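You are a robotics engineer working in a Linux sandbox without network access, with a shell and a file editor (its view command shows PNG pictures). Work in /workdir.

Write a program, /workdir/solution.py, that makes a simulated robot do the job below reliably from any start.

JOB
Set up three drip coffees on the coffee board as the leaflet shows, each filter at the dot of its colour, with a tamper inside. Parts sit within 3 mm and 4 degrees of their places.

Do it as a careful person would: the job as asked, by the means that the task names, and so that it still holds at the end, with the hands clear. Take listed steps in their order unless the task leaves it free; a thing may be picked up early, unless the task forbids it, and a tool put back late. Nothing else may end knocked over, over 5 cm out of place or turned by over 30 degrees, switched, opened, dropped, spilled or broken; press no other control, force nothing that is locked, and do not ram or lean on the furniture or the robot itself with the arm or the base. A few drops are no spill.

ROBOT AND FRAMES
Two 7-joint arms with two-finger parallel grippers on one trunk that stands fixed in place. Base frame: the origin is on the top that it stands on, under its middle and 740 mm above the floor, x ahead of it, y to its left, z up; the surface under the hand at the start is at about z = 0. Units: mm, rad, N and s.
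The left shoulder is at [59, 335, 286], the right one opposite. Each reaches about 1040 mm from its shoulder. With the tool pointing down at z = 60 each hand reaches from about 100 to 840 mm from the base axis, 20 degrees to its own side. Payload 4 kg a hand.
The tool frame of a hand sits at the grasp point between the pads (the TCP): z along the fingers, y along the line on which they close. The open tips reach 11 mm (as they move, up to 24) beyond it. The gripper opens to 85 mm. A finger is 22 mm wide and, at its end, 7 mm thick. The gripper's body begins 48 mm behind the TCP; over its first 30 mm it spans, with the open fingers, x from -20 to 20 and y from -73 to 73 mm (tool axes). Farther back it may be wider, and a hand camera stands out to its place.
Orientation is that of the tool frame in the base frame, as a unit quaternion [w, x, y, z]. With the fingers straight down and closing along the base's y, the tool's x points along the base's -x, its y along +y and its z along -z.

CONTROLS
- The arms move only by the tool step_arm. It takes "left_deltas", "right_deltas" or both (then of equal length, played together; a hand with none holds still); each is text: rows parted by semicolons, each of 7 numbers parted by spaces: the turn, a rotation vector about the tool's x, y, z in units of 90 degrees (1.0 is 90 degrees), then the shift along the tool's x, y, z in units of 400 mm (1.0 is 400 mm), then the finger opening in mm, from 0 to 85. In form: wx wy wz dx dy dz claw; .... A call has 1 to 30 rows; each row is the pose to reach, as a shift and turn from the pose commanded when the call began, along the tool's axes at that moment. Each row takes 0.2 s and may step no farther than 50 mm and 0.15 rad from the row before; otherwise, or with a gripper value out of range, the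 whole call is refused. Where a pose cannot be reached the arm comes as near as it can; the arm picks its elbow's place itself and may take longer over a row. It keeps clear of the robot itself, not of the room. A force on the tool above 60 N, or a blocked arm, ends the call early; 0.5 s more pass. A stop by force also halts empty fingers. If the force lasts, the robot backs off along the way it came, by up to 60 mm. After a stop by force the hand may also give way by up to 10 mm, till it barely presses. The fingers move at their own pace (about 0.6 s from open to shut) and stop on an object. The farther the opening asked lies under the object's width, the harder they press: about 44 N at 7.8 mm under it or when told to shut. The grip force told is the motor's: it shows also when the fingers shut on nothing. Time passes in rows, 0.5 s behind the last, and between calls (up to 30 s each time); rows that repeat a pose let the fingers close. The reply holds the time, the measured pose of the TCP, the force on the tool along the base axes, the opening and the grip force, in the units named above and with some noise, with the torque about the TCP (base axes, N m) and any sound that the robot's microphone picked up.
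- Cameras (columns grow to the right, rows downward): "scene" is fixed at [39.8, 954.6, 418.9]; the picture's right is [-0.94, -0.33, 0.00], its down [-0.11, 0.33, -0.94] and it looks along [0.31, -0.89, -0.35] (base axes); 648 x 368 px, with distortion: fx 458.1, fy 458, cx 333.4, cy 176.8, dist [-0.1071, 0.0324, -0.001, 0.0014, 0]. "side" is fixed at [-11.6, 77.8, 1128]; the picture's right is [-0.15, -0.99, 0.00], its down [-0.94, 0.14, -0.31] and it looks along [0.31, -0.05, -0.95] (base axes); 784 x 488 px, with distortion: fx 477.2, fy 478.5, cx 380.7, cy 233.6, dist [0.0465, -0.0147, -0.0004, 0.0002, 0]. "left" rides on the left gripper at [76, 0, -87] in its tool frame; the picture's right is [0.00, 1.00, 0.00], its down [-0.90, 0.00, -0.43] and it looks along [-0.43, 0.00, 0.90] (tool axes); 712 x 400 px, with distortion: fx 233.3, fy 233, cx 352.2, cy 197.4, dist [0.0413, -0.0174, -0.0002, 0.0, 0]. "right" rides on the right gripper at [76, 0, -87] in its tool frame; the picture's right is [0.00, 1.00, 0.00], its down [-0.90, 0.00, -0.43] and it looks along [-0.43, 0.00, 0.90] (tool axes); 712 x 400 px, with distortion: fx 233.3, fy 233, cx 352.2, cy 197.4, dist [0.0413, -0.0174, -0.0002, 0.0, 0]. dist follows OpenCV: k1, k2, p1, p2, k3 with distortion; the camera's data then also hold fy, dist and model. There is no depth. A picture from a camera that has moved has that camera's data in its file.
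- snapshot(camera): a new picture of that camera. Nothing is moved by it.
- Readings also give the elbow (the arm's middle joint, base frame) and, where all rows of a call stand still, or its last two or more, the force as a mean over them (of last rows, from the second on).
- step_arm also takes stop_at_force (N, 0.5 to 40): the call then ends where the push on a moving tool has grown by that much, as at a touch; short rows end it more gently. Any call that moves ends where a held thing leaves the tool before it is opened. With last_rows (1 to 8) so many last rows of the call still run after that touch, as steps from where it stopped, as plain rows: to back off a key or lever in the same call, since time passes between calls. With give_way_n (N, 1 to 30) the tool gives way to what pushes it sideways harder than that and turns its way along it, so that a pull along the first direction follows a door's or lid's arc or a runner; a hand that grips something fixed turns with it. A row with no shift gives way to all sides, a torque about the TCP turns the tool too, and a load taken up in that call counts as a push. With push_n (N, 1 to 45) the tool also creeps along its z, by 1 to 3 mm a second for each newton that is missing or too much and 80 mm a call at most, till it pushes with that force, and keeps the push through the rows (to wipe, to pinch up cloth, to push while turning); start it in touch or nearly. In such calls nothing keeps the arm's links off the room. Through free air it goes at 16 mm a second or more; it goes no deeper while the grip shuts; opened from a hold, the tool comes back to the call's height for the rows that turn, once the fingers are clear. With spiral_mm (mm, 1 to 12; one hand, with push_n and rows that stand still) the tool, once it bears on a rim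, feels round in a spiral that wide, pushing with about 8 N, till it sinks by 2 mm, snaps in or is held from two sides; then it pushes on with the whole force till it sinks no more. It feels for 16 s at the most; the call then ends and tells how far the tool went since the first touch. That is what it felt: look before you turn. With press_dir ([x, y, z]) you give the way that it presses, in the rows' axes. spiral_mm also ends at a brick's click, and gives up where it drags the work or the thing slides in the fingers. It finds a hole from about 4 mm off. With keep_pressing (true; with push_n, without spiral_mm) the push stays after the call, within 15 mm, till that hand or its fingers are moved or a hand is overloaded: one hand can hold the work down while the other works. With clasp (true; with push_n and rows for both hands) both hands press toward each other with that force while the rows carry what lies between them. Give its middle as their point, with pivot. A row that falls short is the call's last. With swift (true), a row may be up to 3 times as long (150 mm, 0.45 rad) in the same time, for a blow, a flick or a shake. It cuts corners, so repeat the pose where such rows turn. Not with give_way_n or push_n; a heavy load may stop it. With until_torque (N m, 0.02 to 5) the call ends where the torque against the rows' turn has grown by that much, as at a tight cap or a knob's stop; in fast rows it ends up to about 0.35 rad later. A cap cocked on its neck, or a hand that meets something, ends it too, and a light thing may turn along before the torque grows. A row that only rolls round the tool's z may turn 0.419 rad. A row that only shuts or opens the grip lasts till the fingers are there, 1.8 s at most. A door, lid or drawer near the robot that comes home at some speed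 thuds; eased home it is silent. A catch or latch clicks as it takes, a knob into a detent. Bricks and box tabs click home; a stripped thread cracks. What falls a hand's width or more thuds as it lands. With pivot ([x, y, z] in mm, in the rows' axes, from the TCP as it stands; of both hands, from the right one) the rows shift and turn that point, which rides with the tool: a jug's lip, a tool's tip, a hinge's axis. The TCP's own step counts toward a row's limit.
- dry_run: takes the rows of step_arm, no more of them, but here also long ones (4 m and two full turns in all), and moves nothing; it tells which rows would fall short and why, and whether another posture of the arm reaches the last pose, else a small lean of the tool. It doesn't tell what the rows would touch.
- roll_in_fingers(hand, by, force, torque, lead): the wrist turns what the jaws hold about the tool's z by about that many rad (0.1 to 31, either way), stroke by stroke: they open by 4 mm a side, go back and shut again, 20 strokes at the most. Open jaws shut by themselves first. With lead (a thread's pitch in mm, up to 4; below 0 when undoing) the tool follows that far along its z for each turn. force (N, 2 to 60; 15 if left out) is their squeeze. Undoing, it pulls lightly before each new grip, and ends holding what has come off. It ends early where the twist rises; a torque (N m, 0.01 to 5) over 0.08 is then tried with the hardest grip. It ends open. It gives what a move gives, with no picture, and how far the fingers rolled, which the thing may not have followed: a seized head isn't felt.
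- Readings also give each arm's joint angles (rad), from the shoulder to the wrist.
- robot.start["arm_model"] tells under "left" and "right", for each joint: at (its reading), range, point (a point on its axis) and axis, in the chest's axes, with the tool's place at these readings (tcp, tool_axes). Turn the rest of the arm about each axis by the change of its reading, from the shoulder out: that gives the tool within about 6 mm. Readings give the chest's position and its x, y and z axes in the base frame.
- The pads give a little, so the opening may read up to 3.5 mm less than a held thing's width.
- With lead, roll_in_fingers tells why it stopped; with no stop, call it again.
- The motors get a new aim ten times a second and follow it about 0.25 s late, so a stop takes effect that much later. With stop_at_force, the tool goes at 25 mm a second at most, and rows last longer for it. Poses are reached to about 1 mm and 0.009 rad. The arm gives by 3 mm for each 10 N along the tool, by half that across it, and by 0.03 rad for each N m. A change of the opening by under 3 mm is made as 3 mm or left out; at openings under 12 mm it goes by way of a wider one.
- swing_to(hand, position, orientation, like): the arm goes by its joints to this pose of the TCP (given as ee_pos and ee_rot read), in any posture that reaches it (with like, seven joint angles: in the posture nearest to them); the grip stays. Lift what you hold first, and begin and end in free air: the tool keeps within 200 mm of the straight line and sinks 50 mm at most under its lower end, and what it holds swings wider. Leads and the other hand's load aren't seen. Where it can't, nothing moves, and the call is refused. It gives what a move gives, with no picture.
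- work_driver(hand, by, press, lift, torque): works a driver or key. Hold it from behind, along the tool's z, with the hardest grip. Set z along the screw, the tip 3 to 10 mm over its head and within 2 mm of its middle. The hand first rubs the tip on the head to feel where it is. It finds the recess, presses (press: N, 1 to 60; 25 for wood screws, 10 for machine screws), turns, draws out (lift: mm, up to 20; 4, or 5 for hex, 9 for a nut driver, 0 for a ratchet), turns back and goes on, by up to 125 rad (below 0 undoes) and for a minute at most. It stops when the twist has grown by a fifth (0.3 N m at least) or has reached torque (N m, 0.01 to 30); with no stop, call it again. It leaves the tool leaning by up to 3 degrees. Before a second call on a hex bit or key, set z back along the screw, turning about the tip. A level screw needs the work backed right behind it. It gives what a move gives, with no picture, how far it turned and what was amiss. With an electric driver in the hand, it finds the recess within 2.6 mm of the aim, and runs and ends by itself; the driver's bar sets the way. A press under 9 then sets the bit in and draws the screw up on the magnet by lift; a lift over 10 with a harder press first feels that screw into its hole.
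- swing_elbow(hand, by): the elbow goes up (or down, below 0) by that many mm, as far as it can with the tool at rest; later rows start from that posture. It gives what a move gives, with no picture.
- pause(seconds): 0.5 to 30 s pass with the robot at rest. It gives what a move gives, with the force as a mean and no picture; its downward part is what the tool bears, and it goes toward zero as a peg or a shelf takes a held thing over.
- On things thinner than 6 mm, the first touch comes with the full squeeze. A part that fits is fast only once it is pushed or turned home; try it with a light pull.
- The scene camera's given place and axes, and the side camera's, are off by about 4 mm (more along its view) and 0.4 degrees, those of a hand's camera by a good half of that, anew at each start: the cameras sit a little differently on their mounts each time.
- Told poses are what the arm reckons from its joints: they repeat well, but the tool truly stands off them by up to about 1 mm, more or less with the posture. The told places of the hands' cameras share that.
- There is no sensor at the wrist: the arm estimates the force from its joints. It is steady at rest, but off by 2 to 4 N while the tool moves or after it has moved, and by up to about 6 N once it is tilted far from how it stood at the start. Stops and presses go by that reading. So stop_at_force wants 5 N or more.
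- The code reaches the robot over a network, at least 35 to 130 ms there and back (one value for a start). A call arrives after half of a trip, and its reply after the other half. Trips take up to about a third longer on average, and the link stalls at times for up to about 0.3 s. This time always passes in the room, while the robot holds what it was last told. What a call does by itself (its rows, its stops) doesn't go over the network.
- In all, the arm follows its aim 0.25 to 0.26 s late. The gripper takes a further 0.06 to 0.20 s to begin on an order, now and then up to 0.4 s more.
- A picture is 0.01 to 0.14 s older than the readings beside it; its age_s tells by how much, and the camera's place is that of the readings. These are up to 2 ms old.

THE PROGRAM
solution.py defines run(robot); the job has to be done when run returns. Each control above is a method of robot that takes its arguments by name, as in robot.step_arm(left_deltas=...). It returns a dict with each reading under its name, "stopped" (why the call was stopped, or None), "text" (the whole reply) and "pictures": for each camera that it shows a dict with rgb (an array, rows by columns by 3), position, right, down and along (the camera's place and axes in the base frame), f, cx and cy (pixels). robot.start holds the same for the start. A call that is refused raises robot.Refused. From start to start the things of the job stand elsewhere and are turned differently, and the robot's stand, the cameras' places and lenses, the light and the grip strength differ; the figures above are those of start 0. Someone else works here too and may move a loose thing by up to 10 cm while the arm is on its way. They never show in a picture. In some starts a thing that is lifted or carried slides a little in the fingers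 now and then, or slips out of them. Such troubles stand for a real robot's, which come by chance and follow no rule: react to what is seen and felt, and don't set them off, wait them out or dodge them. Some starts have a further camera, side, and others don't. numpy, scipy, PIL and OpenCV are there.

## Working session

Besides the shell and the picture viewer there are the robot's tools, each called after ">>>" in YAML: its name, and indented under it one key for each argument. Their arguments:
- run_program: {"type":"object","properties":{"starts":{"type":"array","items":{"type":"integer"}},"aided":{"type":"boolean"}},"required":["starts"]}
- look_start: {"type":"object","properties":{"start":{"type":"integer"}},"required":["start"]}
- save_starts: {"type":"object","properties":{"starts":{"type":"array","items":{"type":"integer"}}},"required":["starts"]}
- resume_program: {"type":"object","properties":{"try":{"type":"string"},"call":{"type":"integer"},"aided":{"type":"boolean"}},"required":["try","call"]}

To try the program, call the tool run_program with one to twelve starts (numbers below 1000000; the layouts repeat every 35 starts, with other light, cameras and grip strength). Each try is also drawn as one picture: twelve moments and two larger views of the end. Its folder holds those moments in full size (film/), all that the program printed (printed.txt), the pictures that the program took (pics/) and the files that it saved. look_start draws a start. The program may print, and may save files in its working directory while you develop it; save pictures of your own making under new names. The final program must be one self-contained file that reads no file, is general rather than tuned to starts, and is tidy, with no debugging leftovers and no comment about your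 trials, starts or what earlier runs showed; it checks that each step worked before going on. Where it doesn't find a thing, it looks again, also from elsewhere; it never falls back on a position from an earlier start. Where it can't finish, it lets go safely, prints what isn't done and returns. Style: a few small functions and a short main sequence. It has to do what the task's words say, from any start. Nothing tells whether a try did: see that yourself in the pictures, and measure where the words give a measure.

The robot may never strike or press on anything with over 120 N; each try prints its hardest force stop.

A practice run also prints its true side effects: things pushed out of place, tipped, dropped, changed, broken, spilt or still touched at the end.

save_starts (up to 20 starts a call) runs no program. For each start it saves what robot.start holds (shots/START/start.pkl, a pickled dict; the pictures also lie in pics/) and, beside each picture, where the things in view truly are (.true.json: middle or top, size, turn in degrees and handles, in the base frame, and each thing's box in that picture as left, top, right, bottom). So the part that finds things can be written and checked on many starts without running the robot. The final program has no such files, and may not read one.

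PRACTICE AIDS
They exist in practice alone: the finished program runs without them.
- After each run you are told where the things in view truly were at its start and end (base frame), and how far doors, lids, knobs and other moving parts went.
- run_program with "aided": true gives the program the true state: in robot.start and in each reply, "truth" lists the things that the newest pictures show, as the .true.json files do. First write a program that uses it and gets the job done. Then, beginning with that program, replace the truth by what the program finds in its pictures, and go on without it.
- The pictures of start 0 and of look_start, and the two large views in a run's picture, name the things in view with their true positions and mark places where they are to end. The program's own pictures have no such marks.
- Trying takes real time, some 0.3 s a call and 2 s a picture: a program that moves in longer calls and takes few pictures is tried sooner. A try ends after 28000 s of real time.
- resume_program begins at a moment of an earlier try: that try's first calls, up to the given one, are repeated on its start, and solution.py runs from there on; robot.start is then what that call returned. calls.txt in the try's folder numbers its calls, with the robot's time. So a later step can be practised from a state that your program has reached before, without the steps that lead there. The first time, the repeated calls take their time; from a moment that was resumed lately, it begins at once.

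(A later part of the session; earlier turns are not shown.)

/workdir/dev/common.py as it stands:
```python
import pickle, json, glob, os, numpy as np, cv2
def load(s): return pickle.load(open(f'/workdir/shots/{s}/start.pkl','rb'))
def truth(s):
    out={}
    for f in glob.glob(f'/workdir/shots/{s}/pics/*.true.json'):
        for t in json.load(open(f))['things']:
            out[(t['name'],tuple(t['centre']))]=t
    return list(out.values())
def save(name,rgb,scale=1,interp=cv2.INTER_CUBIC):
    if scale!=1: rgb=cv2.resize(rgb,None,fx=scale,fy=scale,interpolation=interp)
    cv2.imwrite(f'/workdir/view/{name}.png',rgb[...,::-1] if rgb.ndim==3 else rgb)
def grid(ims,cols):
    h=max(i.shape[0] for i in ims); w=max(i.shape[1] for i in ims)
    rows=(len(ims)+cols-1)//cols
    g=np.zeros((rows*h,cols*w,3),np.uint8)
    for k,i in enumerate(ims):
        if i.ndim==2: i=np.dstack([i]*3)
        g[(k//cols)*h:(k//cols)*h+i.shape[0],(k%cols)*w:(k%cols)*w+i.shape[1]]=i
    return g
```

View /workdir/view/sides0.png

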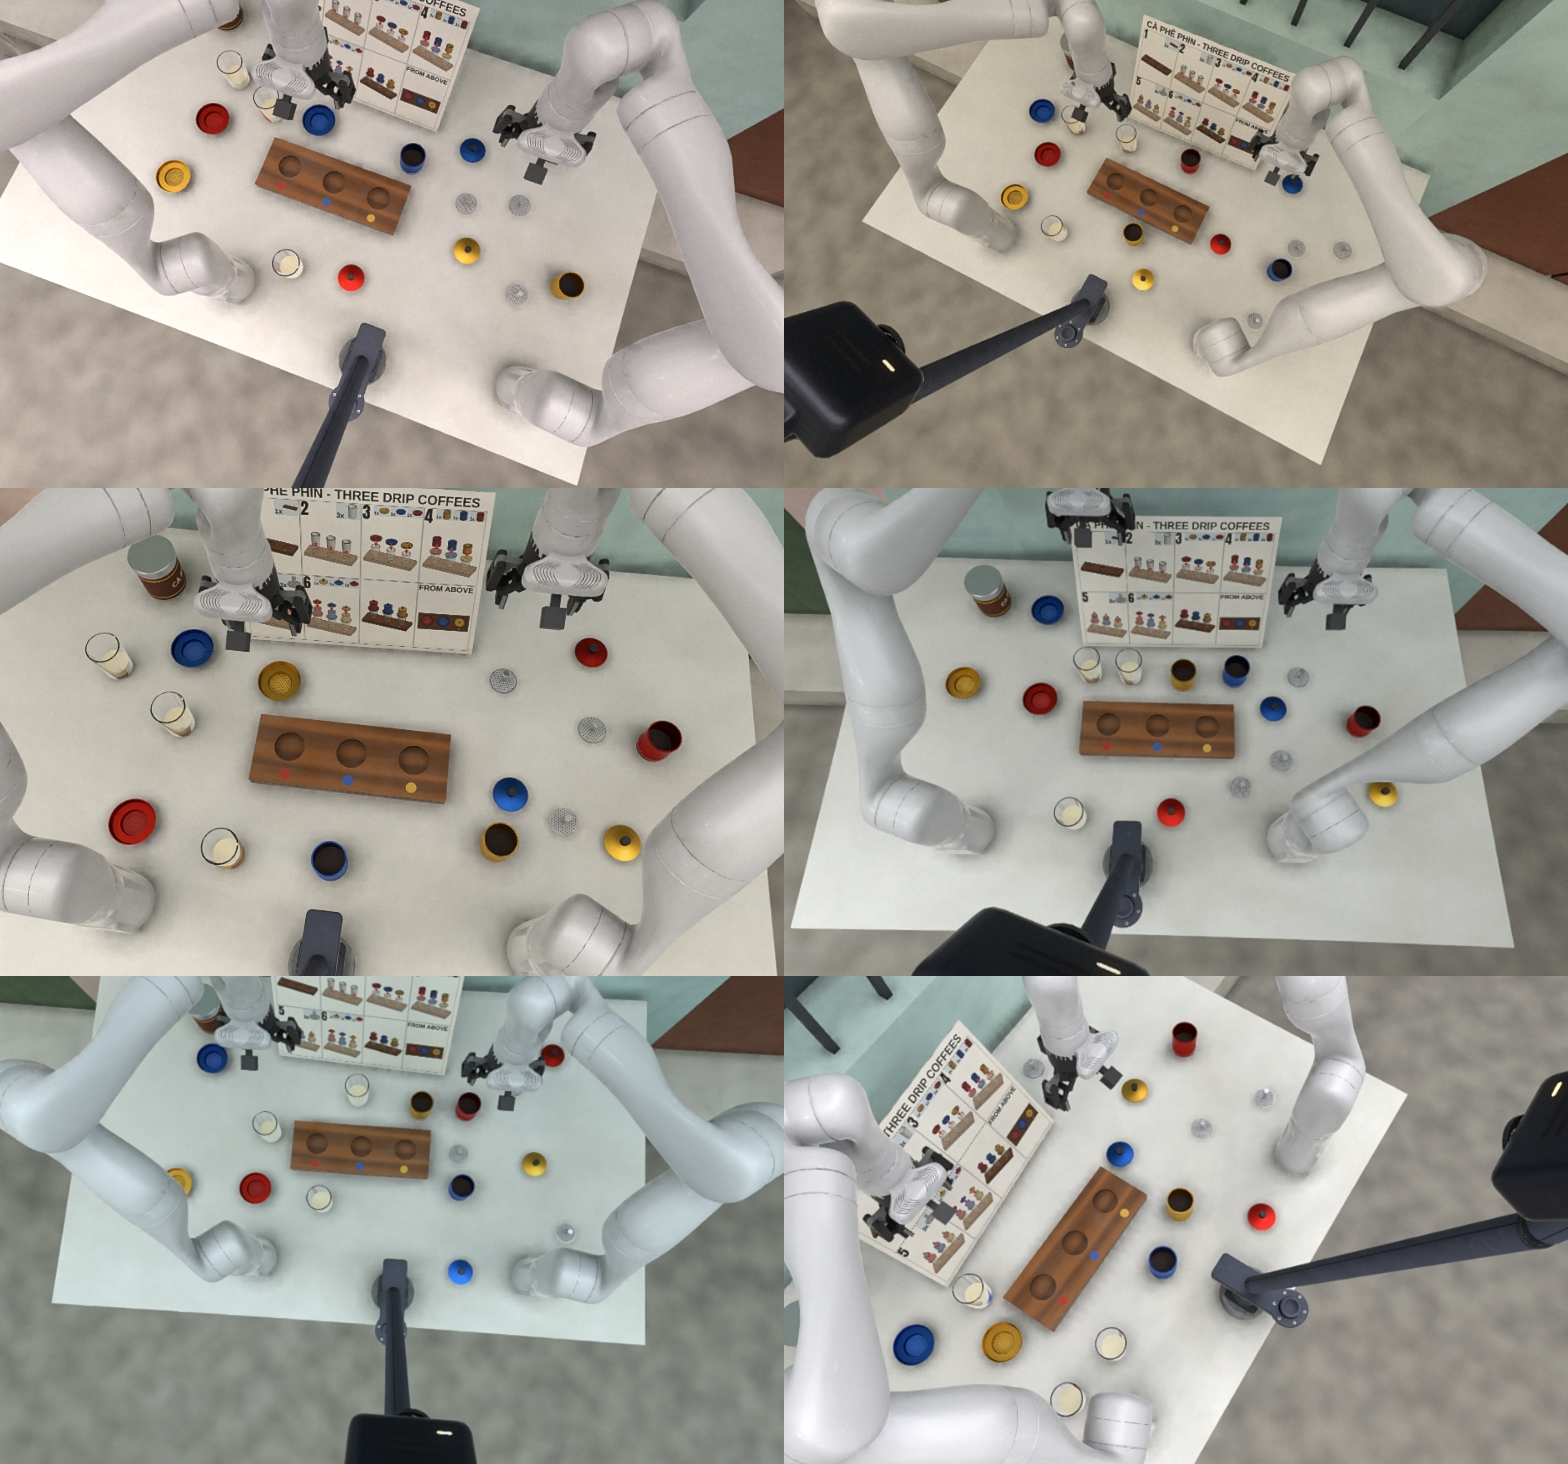

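```bash
cd /workdir; cat > dev/motion0.py <<'EOF'
import numpy as np, pickle
from scipy.spatial.transform import Rotation as Rot

DOWN = np.array([[-1., 0, 0], [0, 1, 0], [0, 0, -1]])
def Rz(a): return Rot.from_rotvec([0, 0, a]).as_matrix()
def Ry(a): return Rot.from_rotvec([0, a, 0]).as_matrix()
def Rx(a): return Rot.from_rotvec([a, 0, 0]).as_matrix()
def qmat(q): return Rot.from_quat([q[1], q[2], q[3], q[0]]).as_matrix()

class Arm:
    def __init__(s, robot, hand):
        s.robot, s.hand = robot, hand
        s.read(robot.start); s.claw = 85
    def read(s, r):
        s.r = r
        s.p = np.array(r[s.hand + '_ee_pos']); s.R = qmat(r[s.hand + '_ee_rot']); s.w = r[s.hand + '_width']
    def move(s, p, R=None, claw=None, step=40, **kw):
        R = s.R if R is None else R
        if claw is not None: s.claw = claw
        d = s.R.T @ (np.array(p, float) - s.p); w = Rot.from_matrix(s.R.T @ R).as_rotvec()
        n = int(max(1, np.ceil(np.linalg.norm(d) / step), np.ceil(np.linalg.norm(w) / 0.14)))
        rows = [' '.join(f'{v:.5f}' for v in [*(w * k / n / (np.pi / 2)), *(d * k / n / 400), s.claw]) for k in range(1, n + 1)]
        r = s.robot.step_arm(**{s.hand + '_deltas': ';'.join(rows)}, **kw)
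        s.read(r)
        print(s.hand, 'move', np.round(p, 1), '->', s.p, 'err', np.round(s.p - p, 1), 'rot err', np.round(Rot.from_matrix(R.T @ s.R).as_rotvec(), 3), 'w', s.w, 'F', r[s.hand + '_force'], r['stopped'], list(r.get('pictures', {})), 't', r['t'])
        return r
EOF
cat dev/motion0.py > solution.py; cat >> solution.py <<'EOF'

def run(robot):
    L, R = Arm(robot, 'left'), Arm(robot, 'right')
    print(robot.start.get('truth'))
    r = L.move([420, 230, 250], DOWN)
    print(r['text'])
    r = L.move([480, 240, 230], Ry(-0.6) @ DOWN)
    r = robot.snapshot(camera='left'); print(r['text']); print(r.keys())
    L.move([520, 240, 200], Ry(-0.6) @ DOWN)
    robot.snapshot(camera='left')
    L.move([520, 130, 200], Ry(-0.6) @ DOWN)
    robot.snapshot(camera='left')
    L.move([520, 30, 200], Ry(-0.6) @ DOWN)
    robot.snapshot(camera='left')
    L.move([490, 30, 140], Ry(-0.6) @ DOWN)
    robot.snapshot(camera='left')
    L.move([490, 130, 140], Ry(-0.6) @ DOWN)
    robot.snapshot(camera='left')
    L.move([490, 240, 140], Ry(-0.6) @ DOWN)
    robot.snapshot(camera='left')
    L.move([378, 434, 140], DOWN)
    robot.snapshot(camera='left')
    L.move([378, 434, 50], DOWN)
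    robot.snapshot(camera='left')
    robot.snapshot(camera='scene')
    L.move([378, 434, 140], DOWN)
    L.move([240, 243, 140], DOWN)
    robot.snapshot(camera='left')
    R.move([396, -307, 140], DOWN)
    robot.snapshot(camera='right')
    R.move([396, -307, 60], DOWN)
    robot.snapshot(camera='right')
    R.move([365, -145, 100], DOWN)
    R.move([365, -145, 60], DOWN)
    robot.snapshot(camera='right')
    R.move([365, -145, 100], DOWN)
    R.move([486, -100, 100], DOWN)
    robot.snapshot(camera='right')
    R.move([338, 0, 80], DOWN)
    r = robot.snapshot(camera='right')
    print(r.get('truth'))
    print(robot.dry_run(right_deltas='0 0 0 1 0 0 85; 0 0 0 1.5 0 0 85; 0 0 1 0 0 0 85; 0 0 2 0 0 0 85'))
EOF
```

```text
(no output)
```

>>> run_program:
  starts: [0]
  aided: true

```text
start 0: the program ran to its end; ended at 30 s after 36 calls; force stops 0; side effects: none; picture: runs/004_start0/film.png
truly, at the start (base frame, mm): small coffee glass middle [206.0, 243.0, 41.0], turned -156.0 degrees; red drip plate middle [378.0, 434.0, 8.0], turned 30.0 degrees; red filter cup middle [486.0, -100.0, 30.0], turned 115.0 degrees; coffee tamper middle [300.0, -306.0, 18.0], turned 35.0 degrees; red filter lid middle [365.0, -145.0, 14.0], turned -10.0 degrees; small coffee glass middle [459.0, 195.0, 41.0], turned 144.0 degrees; blue drip plate middle [501.0, 484.0, 8.0], turned -78.0 degrees; blue filter cup middle [255.0, -156.0, 30.0], turned 155.0 degrees; coffee tamper middle [396.0, -307.0, 18.0], turned -157.0 degrees; blue filter lid middle [647.0, -153.0, 14.0], turned -169.0 degrees; small coffee glass middle [488.0, 80.0, 41.0], turned -146.0 degrees; gold drip plate middle [207.0, 380.0, 8.0], turned 68.0 degrees; gold filter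 cup middle [95.0, -70.0, 30.0], turned 4.0 degrees; coffee tamper middle [482.0, -403.0, 18.0], turned -96.0 degrees; gold filter lid middle [253.0, -453.0, 14.0], turned 7.0 degrees; leaflet middle [656.0, 134.0, 133.0], turned -91.0 degrees
truly, at the end (base frame, mm): small coffee glass middle [206.0, 243.0, 41.0], turned -156.0 degrees; red drip plate middle [378.0, 434.0, 8.0], turned 30.0 degrees; red filter cup middle [486.0, -100.0, 30.0], turned 115.0 degrees; coffee tamper middle [300.0, -306.0, 18.0], turned 35.0 degrees; red filter lid middle [365.0, -145.0, 14.0], turned -10.0 degrees; small coffee glass middle [459.0, 195.0, 41.0], turned 144.0 degrees; blue drip plate middle [501.0, 484.0, 8.0], turned -78.0 degrees; blue filter cup middle [255.0, -156.0, 30.0], turned 155.0 degrees; coffee tamper middle [479.0, -297.0, 18.0], turned -162.0 degrees; blue filter lid middle [647.0, -153.0, 14.0], turned -169.0 degrees; small coffee glass middle [488.0, 80.0, 41.0], turned -146.0 degrees; gold drip plate middle [207.0, 380.0, 8.0], turned 68.0 degrees; gold filter cup middle [95.0, -70.0, 30.0], turned 4.0 degrees; coffee tamper middle [482.0, -403.0, 18.0], turned -96.0 degrees; gold filter lid middle [253.0, -453.0, 14.0], turned 7.0 degrees; coffee board middle [338.0, 100.0, 12.0], turned -90.0 degrees
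r posture of the arm reaches the last pose)", 'right hand would fall short': "row 1, 2, 3 (row 1: the arm would meet the robot's body; short by 158.0 mm and 0.0 rad; another posture of the arm reaches the last pose)", 'truth': [{'name': 'small coffee glass', 'centre': [206.0, 243.0, 41.0], 'size': [58.0, 58.0, 82.0], 'yaw': -156.0, 'tilt': 0, 'foot_top_z': [0.0, 82.0]}, {'name': 'red drip plate', 'centre': [378.0, 434.0, 8.0], 'size': [78.0, 78.0, 16.0], 'yaw': 30.0, 'tilt': 0, 'foot_top_z': [0.0, 16.0]}, {'name': 'red filter cup', 'centre': [486.0, -100.0, 30.0], 'size': [56.0, 56.0, 60.0], 'yaw': 115.0, 'tilt': 0, 'foot_top_z': [0.0, 60.0]}, {'name': 'coffee tamper', 'centre': [300.0, -306.0, 18.0], 'size': [49.0, 49.0, 35.0], 'yaw': 35.0, 'tilt': 0, 'foot_top_z': [0.0, 35.0]}, {'name': 'red filter lid', 'centre': [365.0, -145.0, 14.0], 'size': [60.0, 60.0, 28.0], 'yaw': -10.0, 'tilt': 0, 'foot_top_z': [0.0, 28.0]}, {'name': 'small coffee glass', 'centre': [459.0, 195.0, 41.0], 'size': [58.0, 58.0, 82.0], 'yaw': 144.0, 'tilt': 0, 'foot_top_z': [0.0, 82.0]}, {'name': 'blue drip plate', 'centre': [501.0, 484.0, 8.0], 'size': [78.0, 78.0, 16.0], 'yaw': -78.0, 'tilt': 0, 'foot_top_z': [0.0, 16.0]}, {'name': 'blue filter cup', 'centre': [255.0, -156.0, 30.0], 'size': [56.0, 56.0, 60.0], 'yaw': 155.0, 'tilt': 0, 'foot_top_z': [0.0, 60.0]}, {'name': 'coffee tamper', 'centre': [479.0, -297.0, 18.0], 'size': [49.0, 49.0, 35.0], 'yaw': -162.0, 'tilt': 0, 'foot_top_z': [0.0, 35.0]}, {'name': 'blue filter lid', 'centre': [647.0, -153.0, 14.0], 'size': [60.0, 60.0, 28.0], 'yaw': -169.0, 'tilt': 0, 'foot_top_z': [0.0, 28.0]}, {'name': 'small coffee glass', 'centre': [488.0, 80.0, 41.0], 'size': [58.0, 58.0, 82.0], 'yaw': -146.0, 'tilt': 0, 'foot_top_z': [0.0, 82.0]}, {'name': 'gold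 drip plate', 'centre': [207.0, 380.0, 8.0], 'size': [78.0, 78.0, 16.0], 'yaw': 68.0, 'tilt': 0, 'foot_top_z': [0.0, 16.0]}, {'name': 'gold filter cup', 'centre': [95.0, -70.0, 30.0], 'size': [56.0, 56.0, 60.0], 'yaw': 4.0, 'tilt': 0, 'foot_top_z': [0.0, 60.0]}, {'name': 'coffee tamper', 'centre': [482.0, -403.0, 18.0], 'size': [49.0, 49.0, 35.0], 'yaw': -96.0, 'tilt': 0, 'foot_top_z': [0.0, 35.0]}, {'name': 'gold filter lid', 'centre': [253.0, -453.0, 14.0], 'size': [60.0, 60.0, 28.0], 'yaw': 7.0, 'tilt': 0, 'foot_top_z': [0.0, 28.0]}, {'name': 'coffee board', 'centre': [338.0, 100.0, 12.0], 'size': [336.0, 120.0, 24.0], 'yaw': -90.0, 'tilt': 0, 'foot_top_z': [0.0, 24.0]}], 'pictures': {}}
```

```bash
cd /workdir/runs/004_start0; ls . pics film; cut -c1-900 printed.txt; cat calls.txt | cut -c1-200 | head -20
```

```text
.:
calls.txt
film
film.png
pics
printed.txt
solution.py

film:
00_0s.png
01_6s.png
02_6s.png
03_11s.png
04_16s.png
05_16s.png
06_16s.png
07_16s.png
08_21s.png
09_28s.png
10_28s.png
11_30s.png

pics:
000_left.json
000_left.png
000_right.json
000_right.png
000_scene.json
000_scene.png
000_side.json
000_side.png
003_left.json
003_left.png
005_left.json
005_left.png
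008_left.json
008_left.png
010_left.json
010_left.png
012_left.json
012_left.png
014_left.json
014_left.png
017_left.json
017_left.png
019_left.json
019_left.png
021_left.json
021_left.png
023_scene.json
023_scene.png
026_left.json
026_left.png
029_right.json
029_right.png
031_right.json
031_right.png
034_right.json
034_right.png
038_right.json
038_right.png
040_right.json
040_right.png
[{'name': 'small coffee glass', 'centre': [206.0, 243.0, 41.0], 'size': [58.0, 58.0, 82.0], 'yaw': -156.0, 'tilt': 0, 'foot_top_z': [0.0, 82.0]}, {'name': 'red drip plate', 'centre': [378.0, 434.0, 8.0], 'size': [78.0, 78.0, 16.0], 'yaw': 30.0, 'tilt': 0, 'foot_top_z': [0.0, 16.0]}, {'name': 'red filter cup', 'centre': [486.0, -100.0, 30.0], 'size': [56.0, 56.0, 60.0], 'yaw': 115.0, 'tilt': 0, 'foot_top_z': [0.0, 60.0]}, {'name': 'coffee tamper', 'centre': [300.0, -306.0, 18.0], 'size': [49.0, 49.0, 35.0], 'yaw': 35.0, 'tilt': 0, 'foot_top_z': [0.0, 35.0]}, {'name': 'red filter lid', 'centre': [365.0, -145.0, 14.0], 'size': [60.0, 60.0, 28.0], 'yaw': -10.0, 'tilt': 0, 'foot_top_z': [0.0, 28.0]}, {'name': 'small coffee glass', 'centre': [459.0, 195.0, 41.0], 'size': [58.0, 58.0, 82.0], 'yaw': 144.0, 'tilt': 0, 'foot_top_z': [0.0, 82.0]}, {'name': 'blue drip plate', 'centre': [501.0, 484.0
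left move [420 230 250] -> [419.7 230.3 249.6] err [-0.3  0.3 -0.4] rot err [ 0.    -0.004 -0.002] w 85.3 F [1.3, 2.0, 0.1] None [] t 1.0
t: 1.0
left_ee_pos: [419.7, 230.3, 249.6]
left_ee_rot: [0.002, -0.001, 1.0, 0.0]
left_force: [1.3, 2.0, 0.1]
left_moment: [-0.37, 0.18, -0.08]
left_width: 85.3
left_grip_force: 0.1
left_joint angles: [-0.283, 0.286, -0.7, 1.792, 0.204, 1.133, 2.656]
left_elbow: [168.0, 368.9, 691.1]
right_ee_pos: [433.6, -154.1, 280.9]
right_ee_rot: [0.0, 0.0, 1.0, -0.001]
right_force: [-0.4, 0.1, -0.2]
right_moment: [0.01, -0.05, 0.0]
right_width: 85.3
right_grip_force: 0.1
right_joint angles: [-0.065, 0.356, -0.698, 1.6, 0.237, 1.272, 2.47]
right_elbow: [202.0, -345.8, 681.9]
left joints allow a turn about the tool's z of: [1.396, -6.109]
chest position: [0.1, 0.1, 285.8]
chest axes: [[1.0, 0.0, 0.0], [0.0, 1.0, 0.0], [0.0, 0.0, 1.0]]
left move [480 240 230] -> [480.6 238.7 230. ] err [ 0.6 -1.3  0. ] rot err [0.003 0.003 0.003] w 85.3 F [-1.0, -0.5, -0.1] None [] t 3.0
taken
dict_keys(['stopped', 'text', 'taken', 'truth', 'pictures'])
left move [520 240 200] -> [519.1 240.7 199.5] err [-0.9  0.7 -0.5] rot err [0.004 0.005 0.005] w 85.3 F [-0.2, 0.9, 0.2] None [] t 4.3
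left move [520 130 200] -> [521.6 130.  200. ] err [1.6 0.  0. ] rot err [-0.007 -0.003 -0.002] w 85.3 F [-1.6, 2.2, -0.3] None [] t 5.6
left move [520  30 200] -> [519.4  29.8 200.4] err [-0.6 -0.2  0.4] rot err [ 0.    -0.001 -0.006] w 85.3 F [-0.3, 0.8, -0.7] None [] t 7.0
left move [490  30 140] -> [490.3  30.2 140. ] err [0.3 0.2 0. ] rot err [ 0.001 -0.003  0.002] w 85.3 F [0.0, 0.6, 0.9] None [] t 8.1
left move [490 130 140] -> [490.  130.7 140.3] err [0.  0.7 0.3] rot err [0.003 0.005 0.001] w 85.3 F [-0.3, 2.0, -0.5] None [] t 9.4
left move [490 240 140] -> [490.5 240.  140. ] err [0.5 0.  0. ] rot err [-0.004 -0.003 -0.001] w 85.3 F [-1.2, 0.9, -0.8] None [] t 10.9
left move [378 434 140] -> [377.4 433.6 140. ] err [-0.6 -0.4  0. ] rot err [ 0.004  0.    -0.004] w 85.3 F [-0.3, 0.2, -0.4] None [] t 14.5
left move [378 434  50] -> [377.6 434.5  49.9] err [-0.4  0.5 -0.1] rot err [-0.002  0.004  0.004] w 85.3 F [-0.2, 1.1, -1.5] None [] t 15.8
left move [378 434 140] -> [378.3 433.7 140.4] err [ 0.3 -0.3  0.4] rot err [-0.002 -0.004 -0.002] w 85.3 F [0.8, 0.0, -1.9] None [] t 17.4
left move [240 243 140] -> [239.1 244.3 140. ] err [-0.9  1.3  0. ] rot err [-0.006 -0.002  0.004] w 85.3 F [2.0, 1.3, -0.8] None [] t 19.4
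right move [ 396 -307  140] -> [ 395.3 -307.1  139.3] err [-0.7 -0.1 -0.7] rot err [0. 0. 0.] w 85.3 F [1.1, 1.2, 0.1] None [] t 21.4
right move [ 396 -307   60] -> [ 396.1 -306.6   60.9] err [0.1 0.4 0.9] rot err [0.    0.002 0.   ] w 85.3 F [0.4, 0.4, 1.1] None [] t 22.6
right move [ 365 -145  100] -> [ 365.2 -145.2  100.2] err [ 0.2 -0.2  0.2] rot err [ 0.004 -0.004  0.   ] w 85.3 F [0.5, -0.4, -0.4] None [] t 24.3
right move [ 365 -145   60] -> [ 364.8 -144.8   60.2] err [-0.2  0.2  0.2] rot err [-0.006  0.006 -0.002] w 85.3 F [2.9, -0.3, 0.3] None [] t 25.3
right move [ 365 -145  100] -> [ 364.7 -145.5  100. ] err [-0.3 -0.5  0. ] rot err [ 0.    -0.008 -0.002] w 85.3 F [0.4, 1.1, 0.2] None [] t 26.2
right move [ 486 -100  100] -> [ 486.2 -100.5   98.7] err [ 0.2 -0.5 -1.3] rot err [0.002 0.008 0.006] w 85.3 F [0.9, -0.3, -1.0] None [] t 27.6
right move [338   0  80] -> [ 3.384e+02 -1.000e-01  8.020e+01] err [ 0.4 -0.1  0.2] rot err [ 0.006 -0.008  0.002] w 85.3 F [0.5, 1.3, 0.0] None [] t 29.3
[{'name': 'small coffee glass', 'centre': [206.0, 243.0, 41.0], 'size': [58.0, 58.0, 82.0], 'yaw': -156.0, 'tilt': 0, 'foot_top_z': [0.0, 82.0]}, {'name': 'red drip plate', 'centre': [378.0, 434.0, 8.0], 'size': [78.0, 78.0, 16.0], 'yaw': 30.0, 'tilt': 0, 'foot_top_z': [0.0, 16.0]}, {'name': 'red filter cup', 'centre': [486.0, -100.0, 30.0], 'size': [56.0, 56.0, 60.0], 'yaw': 115.0, 'tilt': 0, 'foot_top_z': [0.0, 60.0]}, {'name': 'coffee tamper', 'centre': [300.0, -306.0, 18.0], 'size': [49.0, 49.0, 35.0], 'yaw': 35.0, 'tilt': 0, 'foot_top_z': [0.0, 35.0]}, {'name': 'red filter lid', 'centre': [365.0, -145.0, 14.0], 'size': [60.0, 60.0, 28.0], 'yaw': -10.0, 'tilt': 0, 'foot_top_z': [0.0, 28.0]}, {'name': 'small coffee glass', 'centre': [459.0, 195.0, 41.0], 'size': [58.0, 58.0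, 82.0], 'yaw': 144.0, 'tilt': 0, 'foot_top_z': [0.0, 82.0]}, {'name': 'blue drip plate', 'centre': [501.0, 484.0
{'stopped': None, 'text': "right hand would fall short: row 1, 2, 3 (row 1: the arm would meet the robot's body; short by 158.0 mm and 0.0 rad; another posture of the arm reaches the last pose)", 'right hand would fall short': "row 1, 2, 3 (row 1: the arm would meet the robot's body; short by 158.0 mm and 0.0 rad; another posture of the arm reaches the last pose)", 'truth': [{'name': 'small coffee glass', 'centre': [206.0, 243.0, 41.0], 'size': [58.0, 58.0, 82.0], 'yaw': -156.0, 'tilt': 0, 'foot_top_z': [0.0, 82.0]}, {'name': 'red drip plate', 'centre': [378.0, 434.0, 8.0], 'size': [78.0, 78.0, 16.0], 'yaw': 30.0, 'tilt': 0, 'foot_top_z': [0.0, 16.0]}, {'name': 'red filter cup', 'centre': [486.0, -100.0, 30.0], 'size': [56.0, 56.0, 60.0], 'yaw': 115.0, 'tilt': 0, 'foot_top_z': [0.0, 60.0]}, {'name': 'coffee tamper', 'centre': [300.0, -306.0, 18.0], 'size': [49.0, 49.0, 35.0], 'yaw': 35.0
1 1.0 s step_arm
2 3.0 s step_arm
3 3.1 s snapshot
4 4.3 s step_arm
5 4.4 s snapshot
6 5.6 s step_arm
7 5.7 s snapshot
8 7.0 s step_arm
9 7.1 s snapshot
10 8.1 s step_arm
11 8.2 s snapshot
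12 9.4 s step_arm
13 9.5 s snapshot
14 10.9 s step_arm
15 11.0 s snapshot
16 14.5 s step_arm
17 14.6 s snapshot
18 15.8 s step_arm
19 15.9 s snapshot
20 16.0 s snapshot
```

View /workdir/runs/004_start0/film.png

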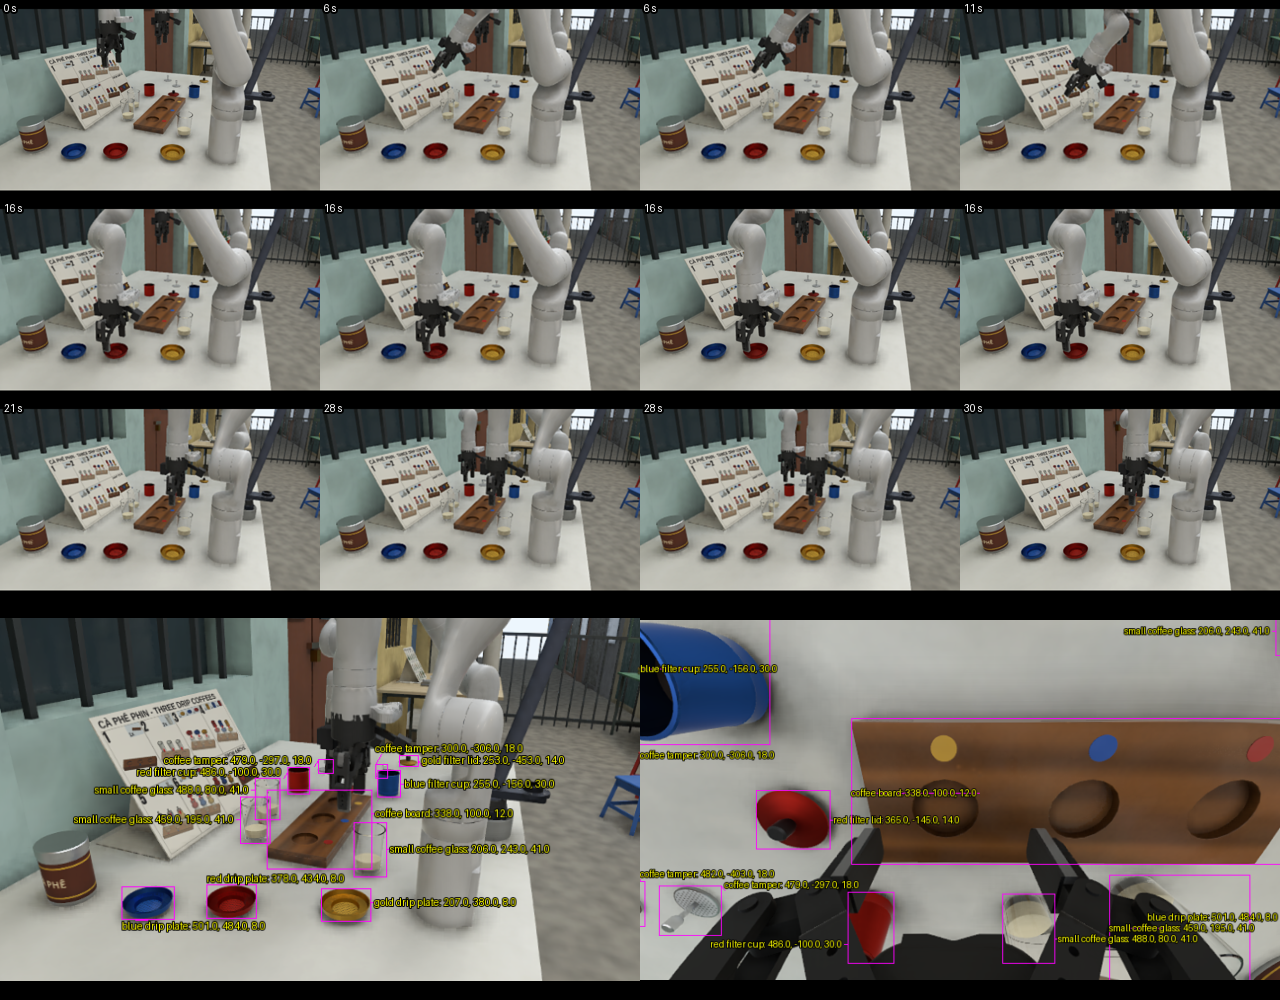

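```bash
cd /workdir/dev; python3 -c "
from common import *
rd=lambda n: cv2.imread(f'/workdir/runs/004_start0/pics/{n}.png')[...,::-1]
ims=[cv2.resize(rd(n)[::-1,::-1],None,fx=1.4,fy=1.4,interpolation=cv2.INTER_CUBIC) for n in ['005_left','008_left','010_left','012_left','014_left','017_left']]
save('a',grid(ims,2))
ims=[cv2.resize(rd(n),None,fx=1.4,fy=1.4,interpolation=cv2.INTER_CUBIC) for n in ['019_left','021_left','026_left','031_right','034_right','038_right']]
save('b',grid(ims,2))
"
```

```text
(no output)
```

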